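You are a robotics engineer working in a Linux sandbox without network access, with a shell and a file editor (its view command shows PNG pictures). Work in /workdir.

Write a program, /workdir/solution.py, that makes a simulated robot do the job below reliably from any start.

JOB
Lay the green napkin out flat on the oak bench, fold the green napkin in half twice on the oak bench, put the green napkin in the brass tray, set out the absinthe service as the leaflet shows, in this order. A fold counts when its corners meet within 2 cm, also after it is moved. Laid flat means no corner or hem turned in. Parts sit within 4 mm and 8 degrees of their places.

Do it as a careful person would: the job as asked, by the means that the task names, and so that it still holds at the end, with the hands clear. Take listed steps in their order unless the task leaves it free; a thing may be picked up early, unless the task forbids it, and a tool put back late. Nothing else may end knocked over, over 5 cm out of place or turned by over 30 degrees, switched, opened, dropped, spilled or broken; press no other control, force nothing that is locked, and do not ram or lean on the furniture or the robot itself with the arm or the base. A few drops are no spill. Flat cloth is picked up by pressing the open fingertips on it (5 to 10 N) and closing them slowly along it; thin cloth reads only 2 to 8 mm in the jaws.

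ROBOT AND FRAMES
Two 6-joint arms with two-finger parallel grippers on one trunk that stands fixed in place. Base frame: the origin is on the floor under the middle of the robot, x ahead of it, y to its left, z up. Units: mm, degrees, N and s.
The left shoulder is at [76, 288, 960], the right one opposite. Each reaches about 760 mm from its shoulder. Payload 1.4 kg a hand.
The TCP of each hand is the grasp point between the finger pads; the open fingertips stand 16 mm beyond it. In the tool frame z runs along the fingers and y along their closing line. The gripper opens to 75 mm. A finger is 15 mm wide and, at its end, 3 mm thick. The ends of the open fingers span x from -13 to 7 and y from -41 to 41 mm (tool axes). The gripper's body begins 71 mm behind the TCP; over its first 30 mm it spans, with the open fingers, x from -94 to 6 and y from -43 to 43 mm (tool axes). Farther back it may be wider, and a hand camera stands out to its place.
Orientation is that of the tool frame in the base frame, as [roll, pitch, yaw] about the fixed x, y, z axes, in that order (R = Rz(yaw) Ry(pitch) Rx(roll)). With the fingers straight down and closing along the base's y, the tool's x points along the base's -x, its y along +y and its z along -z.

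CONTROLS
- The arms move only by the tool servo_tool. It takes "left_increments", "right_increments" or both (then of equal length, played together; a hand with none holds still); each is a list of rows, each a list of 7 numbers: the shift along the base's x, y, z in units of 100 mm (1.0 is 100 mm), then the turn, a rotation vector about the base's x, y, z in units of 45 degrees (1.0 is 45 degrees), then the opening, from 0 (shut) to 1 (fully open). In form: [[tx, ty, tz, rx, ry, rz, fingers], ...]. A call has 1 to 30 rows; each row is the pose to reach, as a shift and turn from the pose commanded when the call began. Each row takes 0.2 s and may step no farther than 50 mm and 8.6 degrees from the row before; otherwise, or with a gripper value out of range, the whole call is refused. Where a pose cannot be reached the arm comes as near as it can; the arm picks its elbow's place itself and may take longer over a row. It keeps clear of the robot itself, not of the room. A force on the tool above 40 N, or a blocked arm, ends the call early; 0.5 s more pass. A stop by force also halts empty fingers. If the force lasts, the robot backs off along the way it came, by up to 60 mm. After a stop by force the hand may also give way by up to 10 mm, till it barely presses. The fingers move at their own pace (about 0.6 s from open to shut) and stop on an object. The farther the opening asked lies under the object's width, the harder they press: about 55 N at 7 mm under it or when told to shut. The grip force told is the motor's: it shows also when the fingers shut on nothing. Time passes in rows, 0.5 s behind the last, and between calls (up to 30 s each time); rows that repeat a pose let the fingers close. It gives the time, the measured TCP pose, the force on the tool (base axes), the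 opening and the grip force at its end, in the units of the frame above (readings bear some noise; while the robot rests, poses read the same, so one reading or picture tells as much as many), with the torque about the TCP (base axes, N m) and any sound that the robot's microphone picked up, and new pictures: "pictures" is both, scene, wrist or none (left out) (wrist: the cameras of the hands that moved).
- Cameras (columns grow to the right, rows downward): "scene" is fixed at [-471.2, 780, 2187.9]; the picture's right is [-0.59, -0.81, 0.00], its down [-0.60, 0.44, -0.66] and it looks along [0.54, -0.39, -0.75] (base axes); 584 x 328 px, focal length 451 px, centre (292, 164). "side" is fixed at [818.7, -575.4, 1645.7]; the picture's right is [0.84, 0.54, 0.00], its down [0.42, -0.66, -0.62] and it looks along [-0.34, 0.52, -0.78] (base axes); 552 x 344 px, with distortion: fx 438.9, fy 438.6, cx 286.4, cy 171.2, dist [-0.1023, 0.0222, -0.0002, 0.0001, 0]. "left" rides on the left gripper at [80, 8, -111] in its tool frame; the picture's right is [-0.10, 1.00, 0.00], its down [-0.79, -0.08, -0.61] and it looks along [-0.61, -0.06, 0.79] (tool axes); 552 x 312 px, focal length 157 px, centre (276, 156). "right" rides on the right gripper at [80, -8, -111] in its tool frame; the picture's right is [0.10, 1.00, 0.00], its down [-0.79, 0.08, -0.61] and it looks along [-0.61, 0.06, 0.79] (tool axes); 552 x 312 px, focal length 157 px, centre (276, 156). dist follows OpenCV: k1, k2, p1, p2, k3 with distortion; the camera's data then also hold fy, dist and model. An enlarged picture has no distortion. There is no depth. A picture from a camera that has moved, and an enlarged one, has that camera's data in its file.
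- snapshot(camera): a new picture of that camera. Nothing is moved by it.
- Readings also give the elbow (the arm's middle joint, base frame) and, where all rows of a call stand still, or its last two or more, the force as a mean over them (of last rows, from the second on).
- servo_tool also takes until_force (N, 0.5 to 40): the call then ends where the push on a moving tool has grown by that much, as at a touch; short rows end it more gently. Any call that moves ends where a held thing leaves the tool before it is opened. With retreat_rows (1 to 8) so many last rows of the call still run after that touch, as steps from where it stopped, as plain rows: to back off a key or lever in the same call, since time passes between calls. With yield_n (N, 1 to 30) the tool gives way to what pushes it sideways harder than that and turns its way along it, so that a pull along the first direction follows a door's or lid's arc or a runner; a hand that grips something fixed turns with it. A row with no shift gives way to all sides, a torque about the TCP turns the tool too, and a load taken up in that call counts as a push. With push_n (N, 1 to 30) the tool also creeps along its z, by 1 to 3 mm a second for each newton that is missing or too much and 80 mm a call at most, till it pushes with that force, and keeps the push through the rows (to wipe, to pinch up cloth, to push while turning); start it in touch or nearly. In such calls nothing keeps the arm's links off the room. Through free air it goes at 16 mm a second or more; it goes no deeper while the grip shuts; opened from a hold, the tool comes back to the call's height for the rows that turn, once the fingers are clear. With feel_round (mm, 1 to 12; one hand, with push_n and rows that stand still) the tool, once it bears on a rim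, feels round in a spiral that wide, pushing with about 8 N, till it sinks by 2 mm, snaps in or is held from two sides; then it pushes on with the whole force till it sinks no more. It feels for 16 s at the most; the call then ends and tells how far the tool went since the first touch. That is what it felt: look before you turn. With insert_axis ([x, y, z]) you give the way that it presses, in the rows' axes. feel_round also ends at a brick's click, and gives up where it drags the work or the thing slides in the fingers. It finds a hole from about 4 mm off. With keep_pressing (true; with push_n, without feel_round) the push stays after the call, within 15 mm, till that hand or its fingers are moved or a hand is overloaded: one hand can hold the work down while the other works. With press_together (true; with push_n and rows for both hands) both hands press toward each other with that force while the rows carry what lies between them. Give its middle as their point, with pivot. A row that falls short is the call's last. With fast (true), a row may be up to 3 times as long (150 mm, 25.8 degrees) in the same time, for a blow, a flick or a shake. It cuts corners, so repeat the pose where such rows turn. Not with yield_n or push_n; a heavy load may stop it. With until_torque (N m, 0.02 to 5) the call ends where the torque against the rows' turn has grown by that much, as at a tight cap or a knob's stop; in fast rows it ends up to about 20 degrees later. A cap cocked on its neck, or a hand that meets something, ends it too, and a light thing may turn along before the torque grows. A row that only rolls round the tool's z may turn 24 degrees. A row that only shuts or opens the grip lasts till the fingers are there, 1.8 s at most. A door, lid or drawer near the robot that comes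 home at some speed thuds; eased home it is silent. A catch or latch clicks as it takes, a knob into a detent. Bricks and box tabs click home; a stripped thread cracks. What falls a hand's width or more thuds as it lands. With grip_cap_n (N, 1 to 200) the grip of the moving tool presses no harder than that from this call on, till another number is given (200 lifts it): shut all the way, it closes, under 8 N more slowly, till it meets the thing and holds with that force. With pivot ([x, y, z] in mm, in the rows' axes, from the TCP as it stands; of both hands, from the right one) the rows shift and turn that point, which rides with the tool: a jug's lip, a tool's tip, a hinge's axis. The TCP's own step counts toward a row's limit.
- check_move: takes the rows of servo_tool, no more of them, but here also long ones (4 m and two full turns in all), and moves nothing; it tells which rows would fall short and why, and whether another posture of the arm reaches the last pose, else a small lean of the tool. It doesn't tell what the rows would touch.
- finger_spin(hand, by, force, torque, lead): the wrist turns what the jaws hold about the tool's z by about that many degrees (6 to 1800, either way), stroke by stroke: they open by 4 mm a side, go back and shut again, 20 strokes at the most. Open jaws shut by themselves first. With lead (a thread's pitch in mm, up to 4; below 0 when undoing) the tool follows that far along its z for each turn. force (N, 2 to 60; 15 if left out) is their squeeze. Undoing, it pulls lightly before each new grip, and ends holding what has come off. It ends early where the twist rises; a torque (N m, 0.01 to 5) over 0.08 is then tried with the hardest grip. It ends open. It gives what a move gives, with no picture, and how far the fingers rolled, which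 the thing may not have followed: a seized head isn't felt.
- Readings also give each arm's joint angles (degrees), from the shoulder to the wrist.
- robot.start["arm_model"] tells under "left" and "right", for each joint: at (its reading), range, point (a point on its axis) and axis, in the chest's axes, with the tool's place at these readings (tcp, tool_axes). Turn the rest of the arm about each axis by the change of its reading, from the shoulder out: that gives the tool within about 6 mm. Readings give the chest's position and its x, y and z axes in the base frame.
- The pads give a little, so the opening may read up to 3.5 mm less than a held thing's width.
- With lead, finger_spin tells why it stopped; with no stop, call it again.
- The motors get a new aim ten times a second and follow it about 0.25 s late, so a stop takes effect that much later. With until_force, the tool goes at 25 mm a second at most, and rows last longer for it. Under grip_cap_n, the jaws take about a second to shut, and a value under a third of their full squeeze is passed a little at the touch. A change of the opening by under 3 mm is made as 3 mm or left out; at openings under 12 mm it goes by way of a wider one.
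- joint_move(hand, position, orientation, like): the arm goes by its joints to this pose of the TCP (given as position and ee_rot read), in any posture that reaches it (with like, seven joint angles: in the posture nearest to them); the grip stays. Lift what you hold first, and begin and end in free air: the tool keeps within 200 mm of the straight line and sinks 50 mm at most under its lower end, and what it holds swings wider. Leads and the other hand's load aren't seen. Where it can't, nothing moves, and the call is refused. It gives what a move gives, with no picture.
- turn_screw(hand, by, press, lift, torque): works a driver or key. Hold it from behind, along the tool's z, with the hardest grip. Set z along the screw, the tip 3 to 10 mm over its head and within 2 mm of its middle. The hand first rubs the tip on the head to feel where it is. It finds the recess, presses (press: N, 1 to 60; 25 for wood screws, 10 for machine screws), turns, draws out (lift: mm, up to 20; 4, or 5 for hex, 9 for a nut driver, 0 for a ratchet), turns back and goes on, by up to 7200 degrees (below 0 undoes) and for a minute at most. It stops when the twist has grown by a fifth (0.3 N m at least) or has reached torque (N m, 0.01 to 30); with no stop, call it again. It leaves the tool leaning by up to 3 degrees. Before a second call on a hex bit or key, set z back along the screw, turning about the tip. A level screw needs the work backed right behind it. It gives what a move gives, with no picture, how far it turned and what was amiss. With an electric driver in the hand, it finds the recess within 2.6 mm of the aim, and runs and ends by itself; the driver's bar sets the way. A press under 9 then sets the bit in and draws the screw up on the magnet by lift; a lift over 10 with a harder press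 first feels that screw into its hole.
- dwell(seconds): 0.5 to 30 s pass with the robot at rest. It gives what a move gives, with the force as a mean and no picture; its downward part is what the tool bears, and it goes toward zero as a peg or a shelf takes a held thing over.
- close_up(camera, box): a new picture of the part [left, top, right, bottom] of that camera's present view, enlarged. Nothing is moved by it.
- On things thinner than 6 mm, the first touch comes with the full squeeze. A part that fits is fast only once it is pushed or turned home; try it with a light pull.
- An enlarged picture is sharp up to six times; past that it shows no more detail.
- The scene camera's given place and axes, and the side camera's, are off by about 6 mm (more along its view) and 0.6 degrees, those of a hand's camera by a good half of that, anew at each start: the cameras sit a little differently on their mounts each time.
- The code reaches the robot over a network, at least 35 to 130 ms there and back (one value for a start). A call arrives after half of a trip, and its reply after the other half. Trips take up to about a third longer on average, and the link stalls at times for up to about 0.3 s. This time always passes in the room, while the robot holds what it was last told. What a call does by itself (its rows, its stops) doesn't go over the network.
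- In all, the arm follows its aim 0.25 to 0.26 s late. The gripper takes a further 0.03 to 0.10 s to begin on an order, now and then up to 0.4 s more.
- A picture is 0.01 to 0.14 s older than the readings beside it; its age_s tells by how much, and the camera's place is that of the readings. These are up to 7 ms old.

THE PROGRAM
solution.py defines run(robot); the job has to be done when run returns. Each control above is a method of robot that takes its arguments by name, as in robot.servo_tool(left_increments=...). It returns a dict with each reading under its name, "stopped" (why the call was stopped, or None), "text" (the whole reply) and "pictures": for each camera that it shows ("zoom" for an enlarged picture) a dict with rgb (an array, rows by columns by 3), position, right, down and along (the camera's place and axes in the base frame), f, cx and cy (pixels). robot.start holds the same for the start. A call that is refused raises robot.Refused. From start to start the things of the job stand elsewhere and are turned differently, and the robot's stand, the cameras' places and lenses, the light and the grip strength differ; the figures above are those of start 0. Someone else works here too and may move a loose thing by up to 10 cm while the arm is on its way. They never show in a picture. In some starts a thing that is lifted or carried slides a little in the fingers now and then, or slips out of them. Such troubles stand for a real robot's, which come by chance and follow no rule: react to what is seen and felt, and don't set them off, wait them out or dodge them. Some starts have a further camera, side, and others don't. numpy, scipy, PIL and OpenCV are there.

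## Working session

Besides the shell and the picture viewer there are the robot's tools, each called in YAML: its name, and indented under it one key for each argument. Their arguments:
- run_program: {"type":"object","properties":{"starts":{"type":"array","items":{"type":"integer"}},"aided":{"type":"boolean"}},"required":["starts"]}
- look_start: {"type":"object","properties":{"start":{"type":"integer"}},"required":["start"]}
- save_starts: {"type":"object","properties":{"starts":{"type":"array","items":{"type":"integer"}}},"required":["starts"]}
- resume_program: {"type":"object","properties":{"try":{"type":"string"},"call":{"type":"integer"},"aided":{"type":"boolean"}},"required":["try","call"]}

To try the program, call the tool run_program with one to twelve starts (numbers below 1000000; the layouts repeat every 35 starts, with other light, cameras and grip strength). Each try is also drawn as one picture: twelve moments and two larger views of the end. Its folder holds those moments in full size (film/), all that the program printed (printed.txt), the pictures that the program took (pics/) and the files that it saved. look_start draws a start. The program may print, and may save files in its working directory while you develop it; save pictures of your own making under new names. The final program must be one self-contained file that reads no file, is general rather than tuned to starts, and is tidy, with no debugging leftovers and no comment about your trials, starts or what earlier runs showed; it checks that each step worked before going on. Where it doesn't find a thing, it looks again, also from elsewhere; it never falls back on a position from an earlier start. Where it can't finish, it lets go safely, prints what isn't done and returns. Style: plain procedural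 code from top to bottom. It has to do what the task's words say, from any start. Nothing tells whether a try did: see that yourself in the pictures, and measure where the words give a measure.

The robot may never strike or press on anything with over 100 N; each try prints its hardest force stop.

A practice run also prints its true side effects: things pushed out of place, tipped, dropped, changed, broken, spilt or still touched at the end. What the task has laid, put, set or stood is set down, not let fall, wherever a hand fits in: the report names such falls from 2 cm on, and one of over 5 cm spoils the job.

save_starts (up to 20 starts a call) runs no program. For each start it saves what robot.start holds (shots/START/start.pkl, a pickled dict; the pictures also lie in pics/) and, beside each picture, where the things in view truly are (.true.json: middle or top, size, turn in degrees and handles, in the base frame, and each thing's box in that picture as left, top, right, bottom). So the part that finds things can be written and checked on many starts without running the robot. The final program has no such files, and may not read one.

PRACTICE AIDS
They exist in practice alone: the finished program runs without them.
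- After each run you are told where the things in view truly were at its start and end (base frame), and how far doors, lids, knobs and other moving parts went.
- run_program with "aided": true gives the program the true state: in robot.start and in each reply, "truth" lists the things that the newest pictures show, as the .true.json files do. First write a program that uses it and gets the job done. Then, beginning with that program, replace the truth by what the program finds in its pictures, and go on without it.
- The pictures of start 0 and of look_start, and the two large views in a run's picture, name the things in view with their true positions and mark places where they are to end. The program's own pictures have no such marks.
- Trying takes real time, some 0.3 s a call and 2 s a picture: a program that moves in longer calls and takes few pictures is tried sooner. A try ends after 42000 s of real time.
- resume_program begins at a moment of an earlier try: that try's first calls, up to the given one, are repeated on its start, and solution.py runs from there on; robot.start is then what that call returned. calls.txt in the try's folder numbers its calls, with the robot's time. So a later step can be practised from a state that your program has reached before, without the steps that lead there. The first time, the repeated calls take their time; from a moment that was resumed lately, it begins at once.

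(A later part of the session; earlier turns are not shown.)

```bash
cd /workdir; cat dev/src/22_scene.py dev/devlog.py dev/common.py dev/mos.py dev/mk.sh
```

```text
# ---------------------------------------------------------------- seeing the bench

TRAY, BOARD, PLANK = (250.0, 250.0), (270.0, 330.0), (230.0, 80.0)
TRAY_RIM, BOARD_TOP, PLANK_TOP = 757.0, 744.0, 771.0


def tones(rgb):
    """Lightness, greenness and blueness, each on a scale of logarithms."""
    red, green, blue = np.moveaxis(np.log(rgb + 6.0), -1, 0)
    return np.stack([green, green - red, blue - green], -1)


def level_tones(views, grid):
    """The middling tones that these views show on a level, counted from those of the bench; NaN where none sees it."""
    stack = np.array([np.where((seen(view, grid) & (length(grid - view["place"]) < 2.2 * (view["place"][2] - BENCH)))[..., None],
                               tones(sample(view["rgb"].astype(np.float32), project(view, grid))) - JOB["bench"][view["hand"]], np.nan) for view in views])
    count = np.isfinite(stack).sum(0)
    return np.take_along_axis(np.sort(stack, 0), np.maximum(count - 1, 0)[None] // 2, 0)[0]


def learn_bench(views):
    """Notes the tones in which each hand's camera shows the bench."""
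    grid = level_grid((280, -150), (680, 350), 8, BENCH)
    JOB["bench"] = {hand: np.median(np.concatenate([tones(sample(view["rgb"], project(view, grid)))[seen(view, grid)]
                                                    for view in views if view["hand"] == hand]), axis=0) for hand in SIDE}


def find_rectangle(evidence, grid, size, yaws, band=12.0):
    """The middle and heading of the rectangle with the most evidence inside its edges and the least outside them, and its score up to 1."""
    cell = grid[1, 0, 0] - grid[0, 0, 0]
    reach = cell * np.ceil((np.hypot(*size) / 2 + band) / cell)
    offsets = level_grid([-reach] * 2, [reach + cell / 2] * 2, cell, 0)
    best = -1, None, None
    for yaw in yaws:
        inside = (np.array(size) / 2 - abs(offsets @ along(np.array([yaw, yaw + 90])).T)).min(-1)
        pattern = (np.clip(inside / cell, -1, 1) * np.clip(1 - abs(inside) / band, 0, 1)).astype(np.float32)
        scores = cv2.filter2D(np.nan_to_num(evidence - 0.5).astype(np.float32), -1, pattern / abs(pattern).sum() * 2, borderType=cv2.BORDER_CONSTANT)
        if scores.max() > best[0]:
            best = scores.max(), grid[np.unravel_index(scores.argmax(), scores.shape)], yaw
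    return best[1], best[2], best[0]


def pin_rectangle(views, evidence, size, z, low, high, yaws):
    """Finds a rectangle coarsely on this part of a level, then finely. `evidence` tells from tones how much they look like it."""
    grid = level_grid(low, high, 4.0, z)
    middle, yaw, _ = find_rectangle(evidence(level_tones(views, grid)), grid, size, yaws, 24)
    grid = level_grid(middle - np.hypot(*size) / 2 - 25, middle + np.hypot(*size) / 2 + 25, 1.5, z)
    return find_rectangle(evidence(level_tones(views, grid)), grid, size, yaw + np.arange(-4, 4.1, 0.5), 9)


def ramp(value, low, high):
    return np.clip((value - low) / (high - low), 0, 1)


def find_tray(views):
    return pin_rectangle(views, lambda t: ramp(t[..., 2], -0.25, -0.55), TRAY, TRAY_RIM, (100, 0), (720, 850), range(0, 90, 4))


def find_board(views):
    return pin_rectangle(views, lambda t: ramp(t[..., 1] + 0.25 * t[..., 0], 0.05, 0.15), BOARD, BOARD_TOP, (100, -620), (720, 50), range(60, 121, 4))


def find_plank(views):
    return pin_rectangle(views, lambda t: ramp(t[..., 0], -0.3, -0.7) * (t[..., 0] > -1.6) * ramp(t[..., 1], 0.12, 0.05), PLANK, PLANK_TOP,
                         (150, -620), (720, 50), range(0, 180, 4))


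def front_edge(views):
    """How far ahead the bench begins."""
    grid = level_grid((60, -100), (330, 300), 2.0, BENCH)
    dark = np.median(np.nan_to_num(level_tones(views, grid)[..., 0], nan=-1), axis=1) < -0.6
    return grid[np.nonzero(dark)[0].max(initial=0), 0, 0] + 1


def pale_posts(views):
    """Posts on the grey and white things that stand on the left and far parts of the bench."""
    grid = level_grid((330, 0), (900, 860), 10.0, BENCH + 10)
    tone = level_tones(views, grid)
    pale = ndimage.binary_opening((tone[..., 2] > 0.17) & (tone[..., 1] < 0.5) & (tone[..., 0] > -1.3), np.ones((3, 3)))
    return [(*point[:2], 25, 850) for point in grid[::3, ::3][(ndimage.binary_dilation(pale) & ~ndimage.binary_erosion(pale, iterations=2))[::3, ::3]]]


import pickle, time, traceback
say = print
def log(*a):
    with open('dev.txt', 'a') as f: say(*a, file=f)
print = log
class Logged:
    """dev only: records every call"""
    def __init__(self, robot):
        self._r = robot; self.start = robot.start; self.Refused = robot.Refused; self.log = [('start', {}, {k: v for k, v in robot.start.items() if k != 'pictures'}, {c: {a: b for a, b in p.items() if a != 'rgb'} for c, p in robot.start['pictures'].items()})]
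        self.truth = {t['name']: t for t in robot.start.get('truth', [])}
        self.n = 0
    def __getattr__(self, name):
        def call(**kw):
            r = getattr(self._r, name)(**kw)
            self.n += 1
            self.truth.update({t['name']: t for t in r.get('truth', [])})
            if r.get('stopped') or 'out of reach' in r.get('text', ''):
                print('!! call', self.n, r.get('stopped'), [x for x in r['text'].split('\n') if 'out of reach' in x])
            self.log.append((name, kw, {k: v for k, v in r.items() if k != 'pictures'}, {c: {a: b for a, b in p.items() if a != 'rgb'} for c, p in r.get('pictures', {}).items()}))
            self.log[-1][2]['orders'] = {h: (a['order'], a['push'], a['aim']) for h, a in ARM.items()}
            return r
        return call
VIEWS = []
_view_of = view_of
def view_of(hand, picture):
    v = _view_of(hand, picture); v['n'] = JOB['robot'].n; v['way'] = ARM[hand]['way']
    VIEWS.append({**{k: x for k, x in v.items() if k != 'rgb'}, 'raw': {a: b for a, b in picture.items() if a != 'rgb'}})
    return v
STATES = {}; T0 = time.time()
def mark(tag):
    import copy
    STATES[JOB['robot'].n] = (tag, copy.deepcopy(ARM), copy.deepcopy({k: v for k, v in JOB.items() if k not in ('robot', 'reply')}))
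    print(f"== mark {tag} call {JOB['robot'].n} t={JOB['reply'].get('t')} real {time.time() - T0:.0f}")
def restore(robot, run, n):
    import glob
    d = pickle.load(open(glob.glob(f'/workdir/runs/{run}')[0] + '/log.pkl', 'rb'))
    tag, arm, job = d['states'][n]
    ARM.update(arm); JOB.update(job); JOB['robot'] = robot; JOB['reply'] = d['reply'][n] if n in d.get('reply', {}) else robot.start; robot.n = n
    JOB.setdefault('bench', {h: np.array([4.9, -0.27, -0.33]) for h in SIDE})
    for a in ARM.values(): a.setdefault('lens', (156.8, np.array([552, 312])))
def dump():
    pickle.dump(dict(log=JOB['robot'].log, views=VIEWS, arm=ARM, states=STATES), open('log.pkl', 'wb'))
def show(hand, tag=''):
    p, R = tool(hand); a = ARM[hand]; r = JOB['reply']
    print(f"{tag} #{JOB['robot'].n} t={r['t']} {hand} p={p.round(1)} miss={(p - a['aim'][0]).round(1)} r={length(turn_of(R @ a['aim'][1].T)):.1f} F={r[hand + '_force']} open={r[hand + '_opening']} gf={r[hand + '_gripper_force']}")
def nap(tag='', cam='side'):
    cam = cam if cam in JOB['robot'].start.get('pictures', {cam: 0}) or JOB.get('side') else 'scene'
    JOB['robot'].snapshot(camera=cam); t = JOB['robot'].truth['green napkin']
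    print(tag, f"#{JOB['robot'].n}", np.array(t['own_corners']).astype(int).tolist(), t['lies_open'], t['top_z'])
    return np.array(t['own_corners'])
np.set_printoptions(precision=2, suppress=True, linewidth=160)
def run(robot):
    robot = Logged(robot); JOB['robot'] = robot
    try:
        main(robot)
    except Exception:
        log(traceback.format_exc()); say(traceback.format_exc()[-300:])
    finally:
        dump()
def out(h, p, lean, yaw=None):
    o = heading(np.array(p) - SHOULDER[h]); return (np.array(p, float), pointing(o if yaw is None else yaw, lean, o))
def top(h='left', box=((230, -120), (680, 260))):
    swing({h: (np.array([330, 130 * SIDE[h], 990.]), pointing(-15 * SIDE[h], -8))})
    return look(h)
def near(h, r=55):
    p, R = tool(h); return p + np.array([[x, y, 20] for x in (-r * .7, r * .7) for y in (-r, r)]) @ R.T
def mine(p):
    p = np.array(p, float); return p + np.radians(1.5) * np.cross(Z, p - [150, -70, 0])
def park(*hs): swing({h: out(h, (300, 300 * SIDE[h], 980), 5) for h in hs})
def unpinch(hand, place, force=4, width=60):
    axes = ARM[hand]['aim'][1]
    p = touching(place, axes, 0)
    move(hand, p + 15 * Z, free=False)
    move(hand, p + 2 * Z, step=5, free=False)
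    if force: move(hand, p, push=-force * Z, free=False)
    set_fingers(hand, width, rows=10)
    lift([hand])
def corners_(c):
    print('   sides', length(c - np.roll(c, 1, 0)).round(), 'diag', length(c[:2] - c[2:]).round(), 'h', c[:, 2] - 736)
def desc(h, p, R): return f"{h} lean {np.degrees(np.arccos(min(1, -R[2,2]))):.0f} body->{heading(-R[:,2]):.0f} cam->{heading(R[:,0]):.0f} q={joints(h,p,R).round()}"
POSTS0 = [(250, -170, 32, 834), (414, -181, 30, 856), (400, -279, 18, 824)] + [(519 + (y + 259) * -.01, y + 9, 45, 790) for y in (-185, -235, -285, -335)]

_outline = outline
def outline(views, *a, **k):
    sh = _outline(views, *a, **k); low, high, cell = (170, JOB.get('lane', 125) - 300), (720, JOB.get('lane', 125) + 280), 1.5
    g = level_grid(low, high, cell, BENCH + 1)
    im = sum(np.clip(sample(v['rgb'], project(v, g)) * 1.2, 0, 255) * seen(v, g)[..., None] for v in views) / np.maximum(sum(seen(v, g) * 1. for v in views), 1)[..., None]
    im = im.astype(np.uint8)[::-1, ::-1].copy(); px = lambda p: (int((high[1] - p[1]) / cell), int((high[0] - p[0]) / cell)); tag = f"#{JOB['robot'].n}"
    if sh is not None:
        for p, gp in zip(*sh): cv2.circle(im, px(p), 0, (0, 0, 255) if gp < 3 else (0, 255, 255) if gp < 6 else (255, 255, 0) if gp < 12 else (255, 0, 0), -1)
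        for c in flat_corners(sh):
            cv2.line(im, px(c['tip']), px(c['tip'] + 30 * along(c['inward'])), (255, 255, 255), 1); cv2.putText(im, f"{c['fault']:.1f}", px(c['tip']), 0, .45, (255, 255, 255), 1)
        tag += f' area {area(sh[0]) / 370 ** 2:.2f}'
    t = JOB['robot'].truth.get('green napkin')
    if t:
        for k, c in enumerate(t['own_corners']): cv2.circle(im, px(mine(c) if JOB.get('mine') else c), 3, (255, 0, 255), 1); cv2.putText(im, f"{k}:{c[2] - 736:.0f}", np.add(px(c), (5, 14)), 0, .4, (255, 0, 255), 1)
    cv2.putText(im, tag, (3, 14), 0, .45, (255, 255, 0), 1); cv2.imwrite(f"o{JOB['robot'].n:04d}.png", im[..., ::-1])
    return sh
def variant():
    """dev only: pops the next variant from a queue file"""
    import fcntl
    with open('/workdir/dev/queue.txt', 'r+') as f:
        fcntl.flock(f, fcntl.LOCK_EX); lines = f.read().strip().split('\n'); f.seek(0); f.truncate(); f.write('\n'.join(lines[1:]))
    print('VARIANT', lines[0], time.strftime('%H:%M:%S')); return eval('dict(' + lines[0] + ')')
def spread(t): return f"{cdist(t, t).max():.0f}/{cdist(t[:, :2], t[:, :2]).max():.0f}"
def truth_posts():
    T = JOB['robot'].truth; posts = []
    for name, t in T.items():
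        if 'foot_top_z' not in t or name in ('absinthe board',): continue
        c, (a, b), top = np.array(t['centre']), t['size'][:2], t['foot_top_z'][1]
        if t.get('tilt', 0) > 45 and name != 'carafe stopper': posts.append((c[0], c[1], max(t['size']) / 2 + 8, top))
        elif max(a, b) < 70: posts.append((c[0], c[1], max(a, b) / 2 + 5, top))
        elif name == 'walnut serving plank': posts += [(*(c + k * along(t['yaw']))[:2], 45, 790) for k in (-75, -25, 25, 75)]
        elif name != 'brass tray': posts += [(*(c + i * a / 2 * along(t['yaw']) + j * b / 2 * along(t['yaw'] + 90))[:2], 15, top) for i in np.linspace(-1, 1, 7) for j in np.linspace(-1, 1, 7) if max(abs(i), abs(j)) == 1]
    return posts
def hems(tag):
    t = nap(tag); log('   hems', length(t - fingertips('left')).round(), spread(t)); return t
FIXED = {'side': ([818.7, -575.4, 1645.7], [[0.84, 0.54, 0], [0.42, -0.66, -0.62], [-0.34, 0.52, -0.78]], 432, (286, 171)), 'scene': ([-471.2, 780, 2187.9], [[-0.59, -0.81, 0], [-0.60, 0.44, -0.66], [0.54, -0.39, -0.75]], 451, (292, 164))}
def spy(tag, centre=(400, 125, 760), half=250):
    """dev only: enlarged picture of a fixed camera, saved as s####.png"""
    cam = 'side' if JOB.get('side') else 'scene'; c = JOB.get('fixed', {}).get(cam)
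    p, R, f, m = (c['position'], [c['right'], c['down'], c['along']], c['f'], (c['cx'], c['cy'])) if c else FIXED[cam]
    l = np.array(R) @ (np.array(centre, float) - p); u = np.array(m) + f * l[:2] / l[2]; h = f * half / l[2] * np.array([1, .62])
    im = JOB['robot'].close_up(camera=cam, box=[*(np.clip(u, h + 1, [551, 327] - h) - h).tolist(), *(np.clip(u, h + 1, [551, 327] - h) + h).tolist()])['pictures']['zoom']['rgb']
    im = np.clip(255 * (im / 255.) ** 0.6, 0, 255).astype(np.uint8); cv2.putText(im, f"{JOB['robot'].n} {tag}", (3, 22), 0, .8, (255, 255, 0), 2); cv2.imwrite(f"s{JOB['robot'].n:04d}.png", im[..., ::-1])
    t = JOB['robot'].truth.get('green napkin')
    if t: log(tag, f"#{JOB['robot'].n}", np.array(t['own_corners']).astype(int).tolist(), t['lies_open'], t['top_z']); return np.array(t['own_corners'])
_restore = restore
def restore(robot, run, n):
    _restore(robot, run, n)
    if 'fixed' not in JOB: JOB['fixed'] = pickle.load(open(f'/workdir/runs/{run}/log.pkl', 'rb'))['log'][0][3]
_view_of2 = view_of
def view_of(hand, picture):
    v = _view_of2(hand, picture)
    if JOB.get('keep'): cv2.imwrite(f'v{len(VIEWS) - 1:04d}.png', v['rgb'][..., ::-1])
    return v
def layers():
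    JOB['keep'] = True; k = len(VIEWS); c = np.array([485, JOB['lane'] - 165, BENCH])
    inspect('left', square_round(c, 55), 1, 15, 260)
    for v in VIEWS[k:]: v['part'] = 'layers'; v['corners'] = JOB['robot'].truth['green napkin']['own_corners']
    JOB['keep'] = False
import pickle,json,glob,os,numpy as np,cv2
def start(n): return pickle.load(open(f'/workdir/shots/{n}/start.pkl','rb'))
def truth(n):
    d={}
    for f in glob.glob(f'/workdir/shots/{n}/pics/*.true.json'):
        for t in json.load(open(f))['things']: d[t['name']]=t
    return d
def save(name,rgb,scale=1):
    if scale!=1: rgb=cv2.resize(rgb,None,fx=scale,fy=scale,interpolation=cv2.INTER_CUBIC)
    cv2.imwrite('/workdir/view/'+name+'.png',rgb[...,::-1] if rgb.ndim==3 else rgb)
def tile(ims,cols):
    h=max(i.shape[0] for i in ims);w=max(i.shape[1] for i in ims)
    rows=(len(ims)+cols-1)//cols
    o=np.zeros((rows*h,cols*w,3),np.uint8)
    for k,i in enumerate(ims):
        o[k//cols*h:k//cols*h+i.shape[0],k%cols*w:k%cols*w+i.shape[1]]=i
    return o
def load_run(run):
    """log entries with pictures attached: list of (kind, reading, {cam: dict with rgb}, cmd)"""
    d=glob.glob(f'/workdir/runs/{run}*')[0]
    log=pickle.load(open(d+'/log.pkl','rb'))
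    js=[(f,json.load(open(f))) for f in sorted(glob.glob(d+'/pics/*.json'))]
    used=set()
    for k,r,cs,cmd in log:
        for name,c in cs.items():
            for f,j in js:
                if f not in used and f.endswith(f'_{name}.json') and np.allclose(j['position'],c['position'],atol=.051) and abs(j['cx']-c['cx'])<.06:
                    used.add(f);c['rgb']=cv2.imread(f[:-5]+'.png')[...,::-1].copy();c['file']=os.path.basename(f)[:-5];break
    return log
def load(run):
    """new style log: returns dict(log, views (with rgb), arm, states, dir)"""
    d=glob.glob(f'/workdir/runs/{run}')[0]
    L=pickle.load(open(d+'/log.pkl','rb'));L['dir']=d
    js=[(f,json.load(open(f))) for f in sorted(glob.glob(d+'/pics/*.json')) if not os.path.basename(f).startswith('000')]
    used=set()
    for k,v in enumerate(L['views']):
        c=v['raw']
        if os.path.exists(f'{d}/v{k:04d}.png'): v['rgb']=cv2.imread(f'{d}/v{k:04d}.png')[...,::-1].copy(); v['file']=f'v{k:04d}'; continue
        for f,j in js:
            if f not in used and np.allclose(j['position'],c['position'],atol=.051) and abs(j['cx']-c['cx'])<.06 and abs(j['f']-c['f'])<.06:
                used.add(f);v['rgb']=cv2.imread(f[:-5]+'.png')[...,::-1].copy();v['file']=os.path.basename(f)[:-5];break
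    return L
def plot(series,w=260,h=260,equal=False,title=''):
    """series: list of (x,y) arrays -> rgb image with unit-ish grid"""
    im=np.full((h,w,3),255,np.uint8);xs=np.concatenate([s[0] for s in series]);ys=np.concatenate([s[1] for s in series])
    x0,x1,y0,y1=xs.min(),xs.max()+1e-9,ys.min(),ys.max()+1e-9
    f=lambda x,y:(int(25+(x-x0)/(x1-x0)*(w-32)),int(h-14-(y-y0)/(y1-y0)*(h-28)))
    for lo,hi,vert in((x0,x1,1),(y0,y1,0)):
        st=10**np.floor(np.log10((hi-lo)/3));st*=[m for m in(1,2,5,10) if (hi-lo)/st/m<=9][0]
        for g in np.arange(np.ceil(lo/st),hi/st+1e-6)*st:
            a,b=(f(g,y0),f(g,y1)) if vert else (f(x0,g),f(x1,g));cv2.line(im,a,b,(215,215,215))
            cv2.putText(im,f'{g:g}',(a[0]-6,h-2) if vert else (0,a[1]+3),0,.33,(0,0,0))
    for (x,y),c in zip(series,[(200,0,0),(0,0,200),(0,140,0),(200,120,0),(150,0,150),(0,150,150)]*9):
        p=np.array([f(a,b) for a,b in zip(x,y)],np.int32);cv2.polylines(im,[p],False,c,1,cv2.LINE_AA)
        for q in p: cv2.circle(im,tuple(q),2,c,-1)
    cv2.putText(im,title,(30,11),0,.4,(0,0,0));return im
import sys
from common import *
import lib
from lib import *
def cal_views(run):
    L=load(run); ARM.update(L['arm']); return [v for v in L['views'][:24] if 'rgb' in v],L
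def mosaic(views,grid):
    cols=np.array([sample(v['rgb'].astype(np.float32),project(v,grid)) for v in views]); ok=np.array([seen(v,grid)&(length(grid-v['place'])<2.2*(v['place'][2]-BENCH)) for v in views])
    return cols,ok
if __name__=='__main__':
    ims=[]
    for run in sys.argv[1:]:
        views,L=cal_views(run)
        for v in views: update_view(v)
        g=level_grid((60,-520),(950,900),3.0,BENCH+5); cols,ok=mosaic(views,g)
        m=np.nanmedian(np.where(ok[...,None],cols,np.nan),0); ims.append(np.nan_to_num(m).astype(np.uint8)[::-1,::-1]); print(run,len(views),ok.sum(0).max())
    save('z',tile(ims,3))
#!/bin/bash
# dev build: src/*.py + devlog.py + main(robot) from stdin -> solution.py ; also lib.py for offline use
cd /workdir/dev; cat src/*.py | grep -v '#dev$' > lib.py; cat src/*.py devlog.py - > /workdir/solution.py; python3 -m py_compile /workdir/solution.py lib.py
python3 chk.py ../solution.py
```

run_program:
  starts: [280,281,282,285,286,287,289,292,293,303,305,308]
  aided: true

```text
start 280: the program ran to its end; ended at 745 s after 317 calls; force stops 0; side effects: none; picture: runs/088_start280/film.png
truly, at the start (base frame, mm): green napkin middle [499.0, 104.0, 758.0], its own corners [[436.0, 115.0, 736.0], [488.0, -4.0, 736.0], [492.0, 109.0, 806.0], [510.0, 226.0, 736.0]], 18% lying open; oak bench top [587.0, 220.0, 735.0], turned -90.0 degrees; linen tray top [439.0, 413.0, 739.0], turned -93.0 degrees; walnut serving plank middle [515.0, -259.0, 766.0], turned -91.0 degrees; reservoir glass middle [247.0, -173.0, 789.0], turned 176.0 degrees; small carafe middle [411.0, -188.0, 800.0], turned -63.0 degrees; absinthe miniature middle [394.0, -285.0, 784.0], turned -148.0 degrees; dripper bowl middle [282.0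, -248.0, 756.0], turned -173.0 degrees; absinthe sugar cube middle [304.0, -149.0, 752.0], turned -151.0 degrees; carafe stopper middle [294.0, -391.0, 759.0], turned 71.0 degrees; stirrer middle [369.0, -371.0, 803.0], turned -91.0 degrees; absinthe board middle [401.0, -258.0, 753.0], turned -91.0 degrees; brass tray middle [439.0, 413.0, 746.0], turned -93.0 degrees
truly, at the end (base frame, mm): green napkin middle [445.0, 426.0, 743.0], its own corners [[533.0, 352.0, 741.0], [510.0, 314.0, 740.0], [537.0, 329.0, 742.0], [531.0, 343.0, 741.0]], 27% lying open; oak bench top [587.0, 220.0, 735.0], turned -90.0 degrees; linen tray top [441.0, 422.0, 739.0], turned -94.0 degrees; walnut serving plank middle [515.0, -259.0, 766.0], turned -91.0 degrees; reservoir glass middle [247.0, -173.0, 789.0], turned 176.0 degrees; small carafe middle [411.0, -188.0, 800.0], turned -63.0 degrees; absinthe miniature middle [394.0, -285.0, 784.0], turned -148.0 degrees; dripper bowl middle [282.0, -248.0, 756.0], turned -173.0 degrees; absinthe sugar cube middle [304.0, -149.0, 752.0], turned -151.0 degrees; carafe stopper middle [294.0, -391.0, 759.0], turned 71.0 degrees; stirrer middle [369.0, -371.0, 803.0], turned -91.0 degrees; absinthe board middle [401.0, -258.0, 753.0], turned -91.0 degrees; brass tray middle [441.0, 422.0, 746.0], turned -94.0 degrees
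heap 1 0.91 s 0.98 FLAT; set [0, 2] ruck [4, -4]; strip [ 13 373  31 373]; tip [ 1 15]; fold 44/44; box [195 196] 17; tow 44/44; box [197 190] 24; home 44/44

start 281: the program ran to its end; ended at 508 s after 209 calls; force stops 0; side effects: none; picture: runs/088_start281/film.png
truly, at the start (base frame, mm): green napkin middle [500.0, 104.0, 758.0], its own corners [[436.0, 114.0, 736.0], [488.0, -4.0, 736.0], [503.0, 129.0, 802.0], [514.0, 226.0, 738.0]], 18% lying open; oak bench top [587.0, 220.0, 735.0], turned -90.0 degrees; linen tray top [410.0, 353.0, 739.0], turned -89.0 degrees; walnut serving plank middle [507.0, -250.0, 766.0], turned -87.0 degrees; reservoir glass middle [394.0, -168.0, 789.0], turned 99.0 degrees; small carafe middle [385.0, -253.0, 800.0], turned 84.0 degrees; absinthe miniature middle [268.0, -318.0, 784.0], turned -67.0 degrees; dripper bowl middle [312.0, -176.0, 756.0], turned -87.0 degrees; absinthe sugar cube middle [438.0, -240.0, 752.0], turned 80.0 degrees; carafe stopper middle [432.0, -322.0, 759.0], turned -102.0 degrees; stirrer middle [368.0, -372.0, 804.0], turned -87.0 degrees; brass tray middle [410.0, 353.0, 746.0], turned -89.0 degrees; absinthe board middle [392.0, -256.0, 753.0], turned -87.0 degrees
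truly, at the end (base frame, mm): green napkin middle [511.0, 111.0, 742.0], its own corners [[420.0, 79.0, 736.0], [543.0, -55.0, 751.0], [305.0, 156.0, 736.0], [552.0, 276.0, 746.0]], 52% lying open; oak bench top [587.0, 220.0, 735.0], turned -90.0 degrees; linen tray top [410.0, 452.0, 739.0], turned -90.0 degrees; walnut serving plank middle [507.0, -250.0, 766.0], turned -87.0 degrees; reservoir glass middle [394.0, -168.0, 789.0], turned 99.0 degrees; small carafe middle [385.0, -253.0, 800.0], turned 84.0 degrees; absinthe miniature middle [268.0, -318.0, 784.0], turned -67.0 degrees; dripper bowl middle [312.0, -176.0, 756.0], turned -87.0 degrees; absinthe sugar cube middle [438.0, -240.0, 752.0], turned 80.0 degrees; carafe stopper middle [432.0, -322.0, 759.0], turned -102.0 degrees; stirrer middle [368.0, -372.0, 804.0], turned -87.0 degrees; absinthe board middle [392.0, -256.0, 753.0], turned -87.0 degrees; brass tray middle [410.0, 452.0, 746.0], turned -90.0 degrees; small wooden bin middle [767.0, -314.0, 772.0], turned -94.0 degrees
heap 1 0.24 heap 1 0.52 line 1842, in cloth
    shape = fold_napkin(JOB['heap'])
  File "solution.py", line 1541, in fold_napkin
    shape = spread_napkin(shape, first)
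  File "solution.py", line 1396, in spread_napkin
    raise Unfinished("the napkin does not lie flat")
<run_path>.Unfinished: the napkin does not lie flat

start 282: the program ran to its end; ended at 936 s after 412 calls; force stops 0; side effects: none; picture: runs/088_start282/film.png
truly, at the start (base frame, mm): green napkin middle [499.0, 104.0, 758.0], its own corners [[436.0, 115.0, 736.0], [488.0, -4.0, 736.0], [492.0, 109.0, 806.0], [510.0, 226.0, 736.0]], 18% lying open; oak bench top [587.0, 220.0, 735.0], turned -90.0 degrees; linen tray top [426.0, 388.0, 739.0], turned -102.0 degrees; walnut serving plank middle [516.0, -253.0, 766.0], turned -92.0 degrees; reservoir glass middle [419.0, -155.0, 789.0], turned -92.0 degrees; small carafe middle [416.0, -240.0, 800.0], turned -92.0 degrees; absinthe miniature middle [304.0, -370.0, 784.0], turned -125.0 degrees; dripper bowl middle [328.0, -162.0, 756.0], turned -92.0 degrees; absinthe sugar cube middle [258.0, -259.0, 752.0], turned 160.0 degrees; carafe stopper middle [265.0, -197.0, 759.0], turned 148.0 degrees; stirrer middle [368.0, -361.0, 803.0], turned -92.0 degrees; absinthe board middle [401.0, -249.0, 753.0], turned -92.0 degrees; brass tray middle [426.0, 388.0, 746.0], turned -102.0 degrees
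truly, at the end (base frame, mm): green napkin middle [441.0, 123.0, 737.0], its own corners [[253.0, 311.0, 736.0], [257.0, -58.0, 737.0], [628.0, -69.0, 736.0], [561.0, 272.0, 736.0]], 95% lying open; oak bench top [587.0, 220.0, 735.0], turned -90.0 degrees; linen tray top [430.0, 482.0, 739.0], turned -106.0 degrees; walnut serving plank middle [516.0, -253.0, 766.0], turned -92.0 degrees; reservoir glass middle [419.0, -155.0, 789.0], turned -92.0 degrees; small carafe middle [416.0, -240.0, 800.0], turned -92.0 degrees; absinthe miniature middle [304.0, -370.0, 784.0], turned -125.0 degrees; dripper bowl middle [328.0, -162.0, 756.0], turned -92.0 degrees; absinthe sugar cube middle [258.0, -259.0, 752.0], turned 160.0 degrees; carafe stopper middle [265.0, -197.0, 759.0], turned 148.0 degrees; stirrer middle [368.0, -361.0, 803.0], turned -92.0 degrees; absinthe board middle [401.0, -249.0, 753.0], turned -92.0 degrees; small wooden bin middle [773.0, -255.0, 772.0], turned -118.0 degrees; brass tray middle [430.0, 482.0, 746.0], turned -106.0 degrees
heap 1 0.82 s 0.79 s 0.87 s 0.92 pair 1.0 0.84 s 0.91 s 0.87 s 0.95 s 0.95 line 1842, in cloth
    shape = fold_napkin(JOB['heap'])
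  File "solution.py", line 1541, in fold_napkin
    shape = spread_napkin(shape, first)
  File "solution.py", line 1396, in spread_napkin
    raise Unfinished("the napkin does not lie flat")
<run_path>.Unfinished: the napkin does not lie flat

start 285: the program ran to its end; ended at 598 s after 257 calls; force stops 0; side effects: none; picture: runs/088_start285/film.png
truly, at the start (base frame, mm): green napkin middle [499.0, 104.0, 758.0], its own corners [[436.0, 115.0, 736.0], [488.0, -4.0, 736.0], [492.0, 109.0, 806.0], [510.0, 226.0, 736.0]], 18% lying open; oak bench top [587.0, 220.0, 735.0], turned -90.0 degrees; linen tray top [402.0, 467.0, 739.0], turned -93.0 degrees; walnut serving plank middle [501.0, -261.0, 766.0], turned -88.0 degrees; reservoir glass middle [331.0, -158.0, 789.0], turned -75.0 degrees; small carafe middle [394.0, -284.0, 800.0], turned -113.0 degrees; absinthe miniature middle [428.0, -370.0, 784.0], turned -158.0 degrees; dripper bowl middle [238.0, -165.0, 756.0], turned -74.0 degrees; absinthe sugar cube middle [285.0, -418.0, 743.0], turned 113.0 degrees; carafe stopper middle [228.0, -238.0, 759.0], turned 90.0 degrees; stirrer middle [360.0, -378.0, 803.0], turned -88.0 degrees; absinthe board middle [387.0, -264.0, 753.0], turned -88.0 degrees
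truly, at the end (base frame, mm): green napkin middle [451.0, 113.0, 738.0], its own corners [[631.0, -86.0, 736.0], [606.0, 276.0, 736.0], [258.0, 298.0, 740.0], [315.0, -15.0, 737.0]], 83% lying open; oak bench top [587.0, 220.0, 735.0], turned -90.0 degrees; linen tray top [402.0, 467.0, 739.0], turned -93.0 degrees; walnut serving plank middle [501.0, -261.0, 766.0], turned -88.0 degrees; reservoir glass middle [331.0, -158.0, 789.0], turned -75.0 degrees; small carafe middle [394.0, -284.0, 800.0], turned -113.0 degrees; absinthe miniature middle [428.0, -370.0, 784.0], turned -158.0 degrees; dripper bowl middle [238.0, -165.0, 756.0], turned -74.0 degrees; absinthe sugar cube middle [285.0, -418.0, 743.0], turned 113.0 degrees; carafe stopper middle [228.0, -238.0, 759.0], turned 90.0 degrees; stirrer middle [360.0, -378.0, 803.0], turned -88.0 degrees; absinthe board middle [387.0, -264.0, 753.0], turned -88.0 degrees; small wooden bin middle [758.0, -270.0, 772.0], turned -100.0 degrees; brass tray middle [402.0, 467.0, 746.0], turned -93.0 degrees
heap 1 0.26 heap 1 0.75 s 0.83 s 0.83 line 1842, in cloth
    shape = fold_napkin(JOB['heap'])
  File "solution.py", line 1541, in fold_napkin
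    shape = spread_napkin(shape, first)
  File "solution.py", line 1396, in spread_napkin
    raise Unfinished("the napkin does not lie flat")
<run_path>.Unfinished: the napkin does not lie flat

start 286: the program ran to its end; ended at 853 s after 366 calls; force stops 0; side effects: none; picture: runs/088_start286/film.png
truly, at the start (base frame, mm): green napkin middle [499.0, 104.0, 758.0], its own corners [[436.0, 115.0, 736.0], [488.0, -4.0, 736.0], [492.0, 109.0, 806.0], [510.0, 226.0, 736.0]], 18% lying open; oak bench top [587.0, 220.0, 735.0], turned -90.0 degrees; linen tray top [401.0, 405.0, 739.0], turned -61.0 degrees; walnut serving plank middle [499.0, -262.0, 766.0], turned -88.0 degrees; reservoir glass middle [401.0, -207.0, 789.0], turned -174.0 degrees; small carafe middle [400.0, -289.0, 800.0], turned -91.0 degrees; absinthe miniature middle [399.0, -379.0, 784.0], turned 130.0 degrees; dripper bowl middle [250.0, -220.0, 756.0], turned -80.0 degrees; absinthe sugar cube middle [237.0, -294.0, 752.0], turned -22.0 degrees; carafe stopper middle [298.0, -394.0, 759.0], turned -21.0 degrees; stirrer middle [359.0, -381.0, 804.0], turned -88.0 degrees; absinthe board middle [384.0, -267.0, 753.0], turned -88.0 degrees; brass tray middle [401.0, 405.0, 746.0], turned -61.0 degrees; small wooden bin middle [700.0, -280.0, 772.0], turned -73.0 degrees
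truly, at the end (base frame, mm): green napkin middle [402.0, 408.0, 741.0], its own corners [[373.0, 287.0, 743.0], [367.0, 285.0, 740.0], [368.0, 283.0, 741.0], [373.0, 287.0, 742.0]], 26% lying open; oak bench top [587.0, 220.0, 735.0], turned -90.0 degrees; linen tray top [399.0, 411.0, 739.0], turned -52.0 degrees; walnut serving plank middle [499.0, -262.0, 766.0], turned -88.0 degrees; reservoir glass middle [401.0, -207.0, 789.0], turned -174.0 degrees; small carafe middle [400.0, -289.0, 800.0], turned -91.0 degrees; absinthe miniature middle [399.0, -379.0, 784.0], turned 130.0 degrees; dripper bowl middle [250.0, -220.0, 756.0], turned -80.0 degrees; absinthe sugar cube middle [237.0, -294.0, 752.0], turned -22.0 degrees; carafe stopper middle [298.0, -394.0, 759.0], turned -21.0 degrees; stirrer middle [359.0, -381.0, 804.0], turned -88.0 degrees; absinthe board middle [384.0, -267.0, 753.0], turned -88.0 degrees; brass tray middle [399.0, 411.0, 746.0], turned -52.0 degrees; small wooden bin middle [700.0, -280.0, 772.0], turned -73.0 degrees
heap 1 0.88 s 0.94 s 1.0 FLAT; set [-2, 0] ruck [-1, 6]; strip [  1 376   3 375]; tip [6 6]; fold 8/8; box [189 188] 6; tow 7/6; box [190 194] 11; tow 7/6; box [188 185] 4; home 7/6

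start 287: the program ran to its end; ended at 1258 s after 513 calls; force stops 0; side effects: none; picture: runs/088_start287/film.png
truly, at the start (base frame, mm): green napkin middle [499.0, 104.0, 758.0], its own corners [[436.0, 115.0, 736.0], [488.0, -4.0, 736.0], [492.0, 109.0, 806.0], [510.0, 226.0, 736.0]], 18% lying open; oak bench top [587.0, 220.0, 735.0], turned -90.0 degrees; linen tray top [413.0, 407.0, 739.0], turned -90.0 degrees; walnut serving plank middle [491.0, -194.0, 766.0], turned -89.0 degrees; reservoir glass middle [399.0, -161.0, 789.0], turned -88.0 degrees; small carafe middle [260.0, -375.0, 800.0], turned -138.0 degrees; absinthe miniature middle [407.0, -379.0, 784.0], turned 66.0 degrees; dripper bowl middle [265.0, -133.0, 756.0], turned 73.0 degrees; absinthe sugar cube middle [326.0, -384.0, 752.0], turned 31.0 degrees; carafe stopper middle [272.0, -226.0, 759.0], turned -42.0 degrees; stirrer middle [361.0, -370.0, 803.0], turned -88.0 degrees; absinthe board middle [387.0, -257.0, 753.0], turned -88.0 degrees; brass tray middle [413.0, 407.0, 746.0], turned -90.0 degrees
truly, at the end (base frame, mm): green napkin middle [415.0, 433.0, 742.0], its own corners [[489.0, 335.0, 742.0], [505.0, 345.0, 740.0], [505.0, 343.0, 740.0], [495.0, 334.0, 740.0]], 26% lying open; oak bench top [587.0, 220.0, 735.0], turned -90.0 degrees; linen tray top [403.0, 421.0, 739.0], turned -98.0 degrees; walnut serving plank middle [491.0, -194.0, 766.0], turned -89.0 degrees; reservoir glass middle [399.0, -161.0, 789.0], turned -88.0 degrees; small carafe middle [260.0, -375.0, 800.0], turned -138.0 degrees; absinthe miniature middle [407.0, -379.0, 784.0], turned 66.0 degrees; dripper bowl middle [265.0, -133.0, 756.0], turned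 73.0 degrees; absinthe sugar cube middle [326.0, -384.0, 752.0], turned 31.0 degrees; carafe stopper middle [272.0, -226.0, 759.0], turned -42.0 degrees; stirrer middle [361.0, -370.0, 803.0], turned -88.0 degrees; absinthe board middle [387.0, -257.0, 753.0], turned -88.0 degrees; brass tray middle [403.0, 421.0, 746.0], turned -98.0 degrees
heap 1 0.72 s 0.78 s 0.78 pair 1.0 0.96 s 0.92 s 0.97 FLAT; set [10, -6] set [7, 5] set [2, -3] ruck [0, -2]; strip [ 15 376   4 376]; tip [2 0]; fold 22/22; box [180 191] 11; tow 20/19; box [192 183] 15; home 19/19

start 289: the program ran to its end; ended at 443 s after 188 calls; force stops 0; side effects: none; picture: runs/088_start289/film.png
truly, at the start (base frame, mm): green napkin middle [499.0, 154.0, 758.0], its own corners [[436.0, 165.0, 736.0], [488.0, 46.0, 736.0], [492.0, 159.0, 806.0], [510.0, 276.0, 736.0]], 18% lying open; oak bench top [587.0, 270.0, 735.0], turned -90.0 degrees; linen tray top [419.0, 517.0, 739.0], turned -100.0 degrees; walnut serving plank middle [503.0, -206.0, 766.0], turned -88.0 degrees; reservoir glass middle [273.0, -221.0, 789.0], turned -71.0 degrees; small carafe middle [397.0, -163.0, 800.0], turned 52.0 degrees; absinthe miniature middle [409.0, -300.0, 784.0], turned -5.0 degrees; dripper bowl middle [314.0, -70.0, 754.0], turned -103.0 degrees; absinthe sugar cube middle [224.0, -132.0, 752.0], turned -5.0 degrees; carafe stopper middle [268.0, -304.0, 759.0], turned 106.0 degrees; stirrer middle [363.0, -326.0, 803.0], turned -88.0 degrees; absinthe board middle [388.0, -211.0, 753.0], turned -88.0 degrees
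truly, at the end (base frame, mm): green napkin middle [430.0, 213.0, 754.0], its own corners [[313.0, 265.0, 736.0], [311.0, 204.0, 736.0], [503.0, 220.0, 769.0], [555.0, 241.0, 743.0]], 19% lying open; oak bench top [587.0, 270.0, 735.0], turned -90.0 degrees; linen tray top [419.0, 517.0, 739.0], turned -100.0 degrees; walnut serving plank middle [503.0, -206.0, 766.0], turned -88.0 degrees; reservoir glass middle [273.0, -221.0, 789.0], turned -71.0 degrees; small carafe middle [397.0, -163.0, 800.0], turned 52.0 degrees; absinthe miniature middle [409.0, -300.0, 784.0], turned -5.0 degrees; dripper bowl middle [314.0, -70.0, 754.0], turned -103.0 degrees; absinthe sugar cube middle [224.0, -132.0, 752.0], turned -5.0 degrees; carafe stopper middle [268.0, -304.0, 759.0], turned 106.0 degrees; stirrer middle [363.0, -326.0, 803.0], turned -88.0 degrees; absinthe board middle [388.0, -211.0, 753.0], turned -88.0 degrees; small wooden bin middle [800.0, -213.0, 772.0], turned -62.0 degrees; brass tray middle [419.0, 517.0, 746.0], turned -100.0 degrees
heap 1 0.23 heap 1 0.19 line 1842, in cloth
    shape = fold_napkin(JOB['heap'])
  File "solution.py", line 1541, in fold_napkin
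    shape = spread_napkin(shape, first)
  File "solution.py", line 1396, in spread_napkin
    raise Unfinished("the napkin does not lie flat")
<run_path>.Unfinished: the napkin does not lie flat

start 292: the program ran to its end; ended at 1230 s after 512 calls; force stops 0; side effects: none; picture: runs/088_start292/film.png
truly, at the start (base frame, mm): green napkin middle [499.0, 104.0, 758.0], its own corners [[436.0, 115.0, 736.0], [488.0, -4.0, 736.0], [492.0, 109.0, 806.0], [510.0, 226.0, 736.0]], 18% lying open; oak bench top [587.0, 220.0, 735.0], turned -90.0 degrees; linen tray top [393.0, 393.0, 739.0], turned -65.0 degrees; walnut serving plank middle [502.0, -284.0, 766.0], turned -98.0 degrees; reservoir glass middle [402.0, -166.0, 789.0], turned -92.0 degrees; small carafe middle [385.0, -250.0, 800.0], turned -136.0 degrees; absinthe miniature middle [267.0, -246.0, 784.0], turned 146.0 degrees; dripper bowl middle [288.0, -116.0, 754.0], turned -153.0 degrees; absinthe sugar cube middle [359.0, -334.0, 752.0], turned -178.0 degrees; carafe stopper middle [252.0, -350.0, 759.0], turned -88.0 degrees; stirrer middle [351.0, -371.0, 803.0], turned -92.0 degrees; absinthe board middle [384.0, -260.0, 753.0], turned -92.0 degrees; brass tray middle [393.0, 393.0, 746.0], turned -65.0 degrees
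truly, at the end (base frame, mm): green napkin middle [417.0, 385.0, 742.0], its own corners [[397.0, 265.0, 766.0], [387.0, 265.0, 740.0], [389.0, 268.0, 741.0], [393.0, 264.0, 760.0]], 26% lying open; oak bench top [587.0, 220.0, 735.0], turned -90.0 degrees; linen tray top [394.0, 408.0, 739.0], turned -58.0 degrees; walnut serving plank middle [502.0, -284.0, 766.0], turned -98.0 degrees; reservoir glass middle [402.0, -166.0, 789.0], turned -92.0 degrees; small carafe middle [385.0, -250.0, 800.0], turned -136.0 degrees; absinthe miniature middle [267.0, -246.0, 784.0], turned 146.0 degrees; dripper bowl middle [288.0, -116.0, 754.0], turned -153.0 degrees; absinthe sugar cube middle [359.0, -334.0, 752.0], turned -178.0 degrees; carafe stopper middle [252.0, -350.0, 759.0], turned -88.0 degrees; stirrer middle [351.0, -371.0, 803.0], turned -92.0 degrees; absinthe board middle [384.0, -260.0, 753.0], turned -92.0 degrees; brass tray middle [394.0, 408.0, 746.0], turned -58.0 degrees
heap 1 0.9 s 0.86 s 0.9 s 0.95 s 0.96 pair 1.0 0.95 s 0.92 s 0.97 FLAT; set [1, 0] ruck [4, 3]; strip [ 27 378   6 358]; tip [4 1]; fold 13/13; box [186 196] 11; tow 17/10; box [191 196] 21; home 28/10

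start 293: the program ran to its end; ended at 840 s after 347 calls; force stops 0; side effects: none; picture: runs/088_start293/film.png
truly, at the start (base frame, mm): green napkin middle [449.0, 4.0, 758.0], its own corners [[386.0, 15.0, 736.0], [438.0, -104.0, 736.0], [442.0, 9.0, 806.0], [460.0, 126.0, 736.0]], 18% lying open; oak bench top [537.0, 120.0, 735.0], turned -90.0 degrees; linen tray top [336.0, 347.0, 739.0], turned -114.0 degrees; walnut serving plank middle [478.0, -359.0, 766.0], turned -91.0 degrees; reservoir glass middle [359.0, -404.0, 789.0], turned 163.0 degrees; small carafe middle [225.0, -403.0, 800.0], turned 10.0 degrees; absinthe miniature middle [309.0, -297.0, 784.0], turned -178.0 degrees; dripper bowl middle [241.0, -277.0, 756.0], turned -135.0 degrees; absinthe sugar cube middle [218.0, -488.0, 752.0], turned -35.0 degrees; carafe stopper middle [274.0, -476.0, 759.0], turned 147.0 degrees; stirrer middle [332.0, -471.0, 803.0], turned -91.0 degrees; absinthe board middle [363.0, -358.0, 753.0], turned -91.0 degrees; brass tray middle [336.0, 347.0, 746.0], turned -114.0 degrees
truly, at the end (base frame, mm): green napkin middle [336.0, 360.0, 741.0], its own corners [[386.0, 243.0, 743.0], [370.0, 240.0, 740.0], [369.0, 237.0, 741.0], [384.0, 244.0, 742.0]], 26% lying open; oak bench top [537.0, 120.0, 735.0], turned -90.0 degrees; linen tray top [330.0, 357.0, 739.0], turned -117.0 degrees; walnut serving plank middle [478.0, -359.0, 766.0], turned -91.0 degrees; reservoir glass middle [359.0, -404.0, 789.0], turned 163.0 degrees; small carafe middle [225.0, -403.0, 800.0], turned 10.0 degrees; absinthe miniature middle [309.0, -297.0, 784.0], turned -178.0 degrees; dripper bowl middle [241.0, -277.0, 756.0], turned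 -135.0 degrees; absinthe sugar cube middle [218.0, -488.0, 752.0], turned -35.0 degrees; carafe stopper middle [274.0, -476.0, 759.0], turned 147.0 degrees; stirrer middle [332.0, -471.0, 803.0], turned -91.0 degrees; brass tray middle [330.0, 357.0, 746.0], turned -117.0 degrees; absinthe board middle [363.0, -358.0, 753.0], turned -91.0 degrees; teal t-shirt middle [533.0, 644.0, 783.0], its own corners (two of the hem, then the upper outer ends) [[541.0, 550.0, 743.0], [513.0, 654.0, 741.0], [662.0, 564.0, 751.0], [473.0, 575.0, 740.0]], the middle of its top edge [565.0, 755.0, 743.0], 12% lying open
heap 1 0.81 s 0.91 s 1.0 FLAT; set [3, -6] set [0] ruck [6, 6]; strip [  3 375   3 376]; tip [5 5]; fold 20/20; box [198 190] 13; tow 18/18; box [196 197] 13; home 18/18

start 303: the program ran to its end; ended at 819 s after 346 calls; force stops 0; side effects: none; picture: runs/088_start303/film.png
truly, at the start (base frame, mm): green napkin middle [502.0, 103.0, 759.0], its own corners [[435.0, 114.0, 736.0], [488.0, -4.0, 736.0], [495.0, 109.0, 804.0], [500.0, 216.0, 736.0]], 18% lying open; oak bench top [587.0, 220.0, 735.0], turned -90.0 degrees; linen tray top [417.0, 312.0, 739.0], turned -123.0 degrees; walnut serving plank middle [513.0, -252.0, 766.0], turned -88.0 degrees; reservoir glass middle [389.0, -139.0, 789.0], turned -90.0 degrees; small carafe middle [413.0, -245.0, 800.0], turned -88.0 degrees; absinthe miniature middle [236.0, -131.0, 784.0], turned -69.0 degrees; dripper bowl middle [283.0, -201.0, 756.0], turned 81.0 degrees; absinthe sugar cube middle [268.0, -279.0, 752.0], turned 169.0 degrees; carafe stopper middle [242.0, -354.0, 759.0], turned 149.0 degrees; stirrer middle [372.0, -370.0, 804.0], turned -88.0 degrees; absinthe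 board middle [398.0, -255.0, 753.0], turned -88.0 degrees; brass tray middle [417.0, 312.0, 746.0], turned -123.0 degrees
truly, at the end (base frame, mm): green napkin middle [422.0, 343.0, 742.0], its own corners [[406.0, 216.0, 742.0], [419.0, 220.0, 740.0], [416.0, 218.0, 741.0], [406.0, 215.0, 740.0]], 26% lying open; oak bench top [587.0, 220.0, 735.0], turned -90.0 degrees; linen tray top [416.0, 326.0, 739.0], turned -134.0 degrees; walnut serving plank middle [513.0, -252.0, 766.0], turned -88.0 degrees; reservoir glass middle [389.0, -139.0, 789.0], turned -90.0 degrees; small carafe middle [413.0, -245.0, 800.0], turned -88.0 degrees; absinthe miniature middle [236.0, -131.0, 784.0], turned -69.0 degrees; dripper bowl middle [283.0, -201.0, 756.0], turned 81.0 degrees; absinthe sugar cube middle [268.0, -279.0, 752.0], turned 169.0 degrees; carafe stopper middle [242.0, -354.0, 759.0], turned 149.0 degrees; stirrer middle [372.0, -370.0, 804.0], turned -88.0 degrees; brass tray middle [416.0, 326.0, 746.0], turned -134.0 degrees; absinthe board middle [398.0, -255.0, 753.0], turned -88.0 degrees
heap 1 0.81 s 0.94 s 0.97 FLAT; set [1, -5] ruck [4, 6]; strip [  8 377   5 375]; tip [ 0 -2]; fold 17/17; box [198 187] 13; tow 14/14; box [190 191] 12; home 14/14

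start 305: the program ran to its end; ended at 757 s after 322 calls; force stops 0; side effects: none; picture: runs/088_start305/film.png
truly, at the start (base frame, mm): green napkin middle [549.0, 54.0, 758.0], its own corners [[486.0, 65.0, 736.0], [538.0, -54.0, 736.0], [542.0, 59.0, 806.0], [560.0, 176.0, 736.0]], 18% lying open; oak bench top [637.0, 170.0, 735.0], turned -90.0 degrees; linen tray top [455.0, 392.0, 739.0], turned -119.0 degrees; walnut serving plank middle [566.0, -314.0, 766.0], turned -90.0 degrees; reservoir glass middle [453.0, -185.0, 789.0], turned 175.0 degrees; small carafe middle [431.0, -276.0, 800.0], turned -21.0 degrees; absinthe miniature middle [295.0, -312.0, 784.0], turned -25.0 degrees; dripper bowl middle [364.0, -171.0, 754.0], turned 72.0 degrees; absinthe sugar cube middle [382.0, -427.0, 752.0], turned -98.0 degrees; carafe stopper middle [292.0, -187.0, 759.0], turned 112.0 degrees; stirrer middle [421.0, -425.0, 803.0], turned -90.0 degrees; absinthe board middle [451.0, -313.0, 753.0], turned -90.0 degrees; brass tray middle [455.0, 392.0, 746.0], turned -119.0 degrees
truly, at the end (base frame, mm): green napkin middle [476.0, 416.0, 742.0], its own corners [[519.0, 297.0, 741.0], [521.0, 300.0, 740.0], [522.0, 300.0, 740.0], [517.0, 296.0, 741.0]], 26% lying open; oak bench top [637.0, 170.0, 735.0], turned -90.0 degrees; linen tray top [452.0, 410.0, 739.0], turned -122.0 degrees; walnut serving plank middle [566.0, -314.0, 766.0], turned -90.0 degrees; reservoir glass middle [453.0, -185.0, 789.0], turned 175.0 degrees; small carafe middle [431.0, -276.0, 800.0], turned -21.0 degrees; absinthe miniature middle [295.0, -312.0, 784.0], turned -25.0 degrees; dripper bowl middle [364.0, -171.0, 754.0], turned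 72.0 degrees; absinthe sugar cube middle [382.0, -427.0, 752.0], turned -98.0 degrees; carafe stopper middle [292.0, -187.0, 759.0], turned 112.0 degrees; stirrer middle [421.0, -425.0, 803.0], turned -90.0 degrees; absinthe board middle [451.0, -313.0, 753.0], turned -90.0 degrees; brass tray middle [452.0, 410.0, 746.0], turned -122.0 degrees
heap 1 0.95 s 0.96 s 1.0 FLAT; set [2, -3] ruck [1, 0]; strip [  2 374   4 371]; tip [4 3]; fold 8/8; box [190 189] 8; tow 7/7; box [188 194] 17; home 6/6

start 308: the program ran to its end; ended at 680 s after 293 calls; force stops 0; side effects: none; picture: runs/088_start308/film.png
truly, at the start (base frame, mm): green napkin middle [449.0, 104.0, 758.0], its own corners [[386.0, 115.0, 736.0], [438.0, -4.0, 736.0], [442.0, 109.0, 806.0], [460.0, 226.0, 736.0]], 18% lying open; oak bench top [537.0, 220.0, 735.0], turned -90.0 degrees; linen tray top [364.0, 475.0, 739.0], turned -86.0 degrees; walnut serving plank middle [475.0, -256.0, 766.0], turned -89.0 degrees; reservoir glass middle [373.0, -136.0, 789.0], turned -149.0 degrees; small carafe middle [237.0, -395.0, 800.0], turned 6.0 degrees; absinthe miniature middle [265.0, -223.0, 784.0], turned -154.0 degrees; dripper bowl middle [232.0, -316.0, 756.0], turned -171.0 degrees; absinthe sugar cube middle [209.0, -146.0, 752.0], turned 5.0 degrees; carafe stopper middle [319.0, -304.0, 759.0], turned 21.0 degrees; stirrer middle [333.0, -371.0, 803.0], turned -89.0 degrees; absinthe board middle [360.0, -258.0, 753.0], turned -89.0 degrees; brass tray middle [364.0, 475.0, 746.0], turned -86.0 degrees; small wooden bin middle [727.0, -320.0, 772.0], turned -89.0 degrees
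truly, at the end (base frame, mm): green napkin middle [360.0, 474.0, 742.0], its own corners [[443.0, 379.0, 747.0], [449.0, 387.0, 740.0], [450.0, 395.0, 740.0], [442.0, 370.0, 740.0]], 26% lying open; oak bench top [537.0, 220.0, 735.0], turned -90.0 degrees; linen tray top [364.0, 475.0, 739.0], turned -86.0 degrees; walnut serving plank middle [475.0, -256.0, 766.0], turned -89.0 degrees; reservoir glass middle [373.0, -137.0, 789.0], turned -148.0 degrees; small carafe middle [237.0, -395.0, 800.0], turned 6.0 degrees; absinthe miniature middle [265.0, -223.0, 784.0], turned -154.0 degrees; dripper bowl middle [232.0, -316.0, 756.0], turned -171.0 degrees; absinthe sugar cube middle [209.0, -146.0, 752.0], turned 5.0 degrees; carafe stopper middle [319.0, -304.0, 759.0], turned 21.0 degrees; stirrer middle [332.0, -371.0, 803.0], turned -89.0 degrees; absinthe board middle [360.0, -258.0, 753.0], turned -89.0 degrees; brass tray middle [364.0, 475.0, 746.0], turned -86.0 degrees
heap 1 0.92 s 0.96 FLAT; set [6, 0] set [0] ruck [7, -1]; strip [  7 377  12 373]; tip [ 3 -5]; fold 28/28; box [202 189] 16; tow 26/26; box [193 191] 17; home 26/26
```

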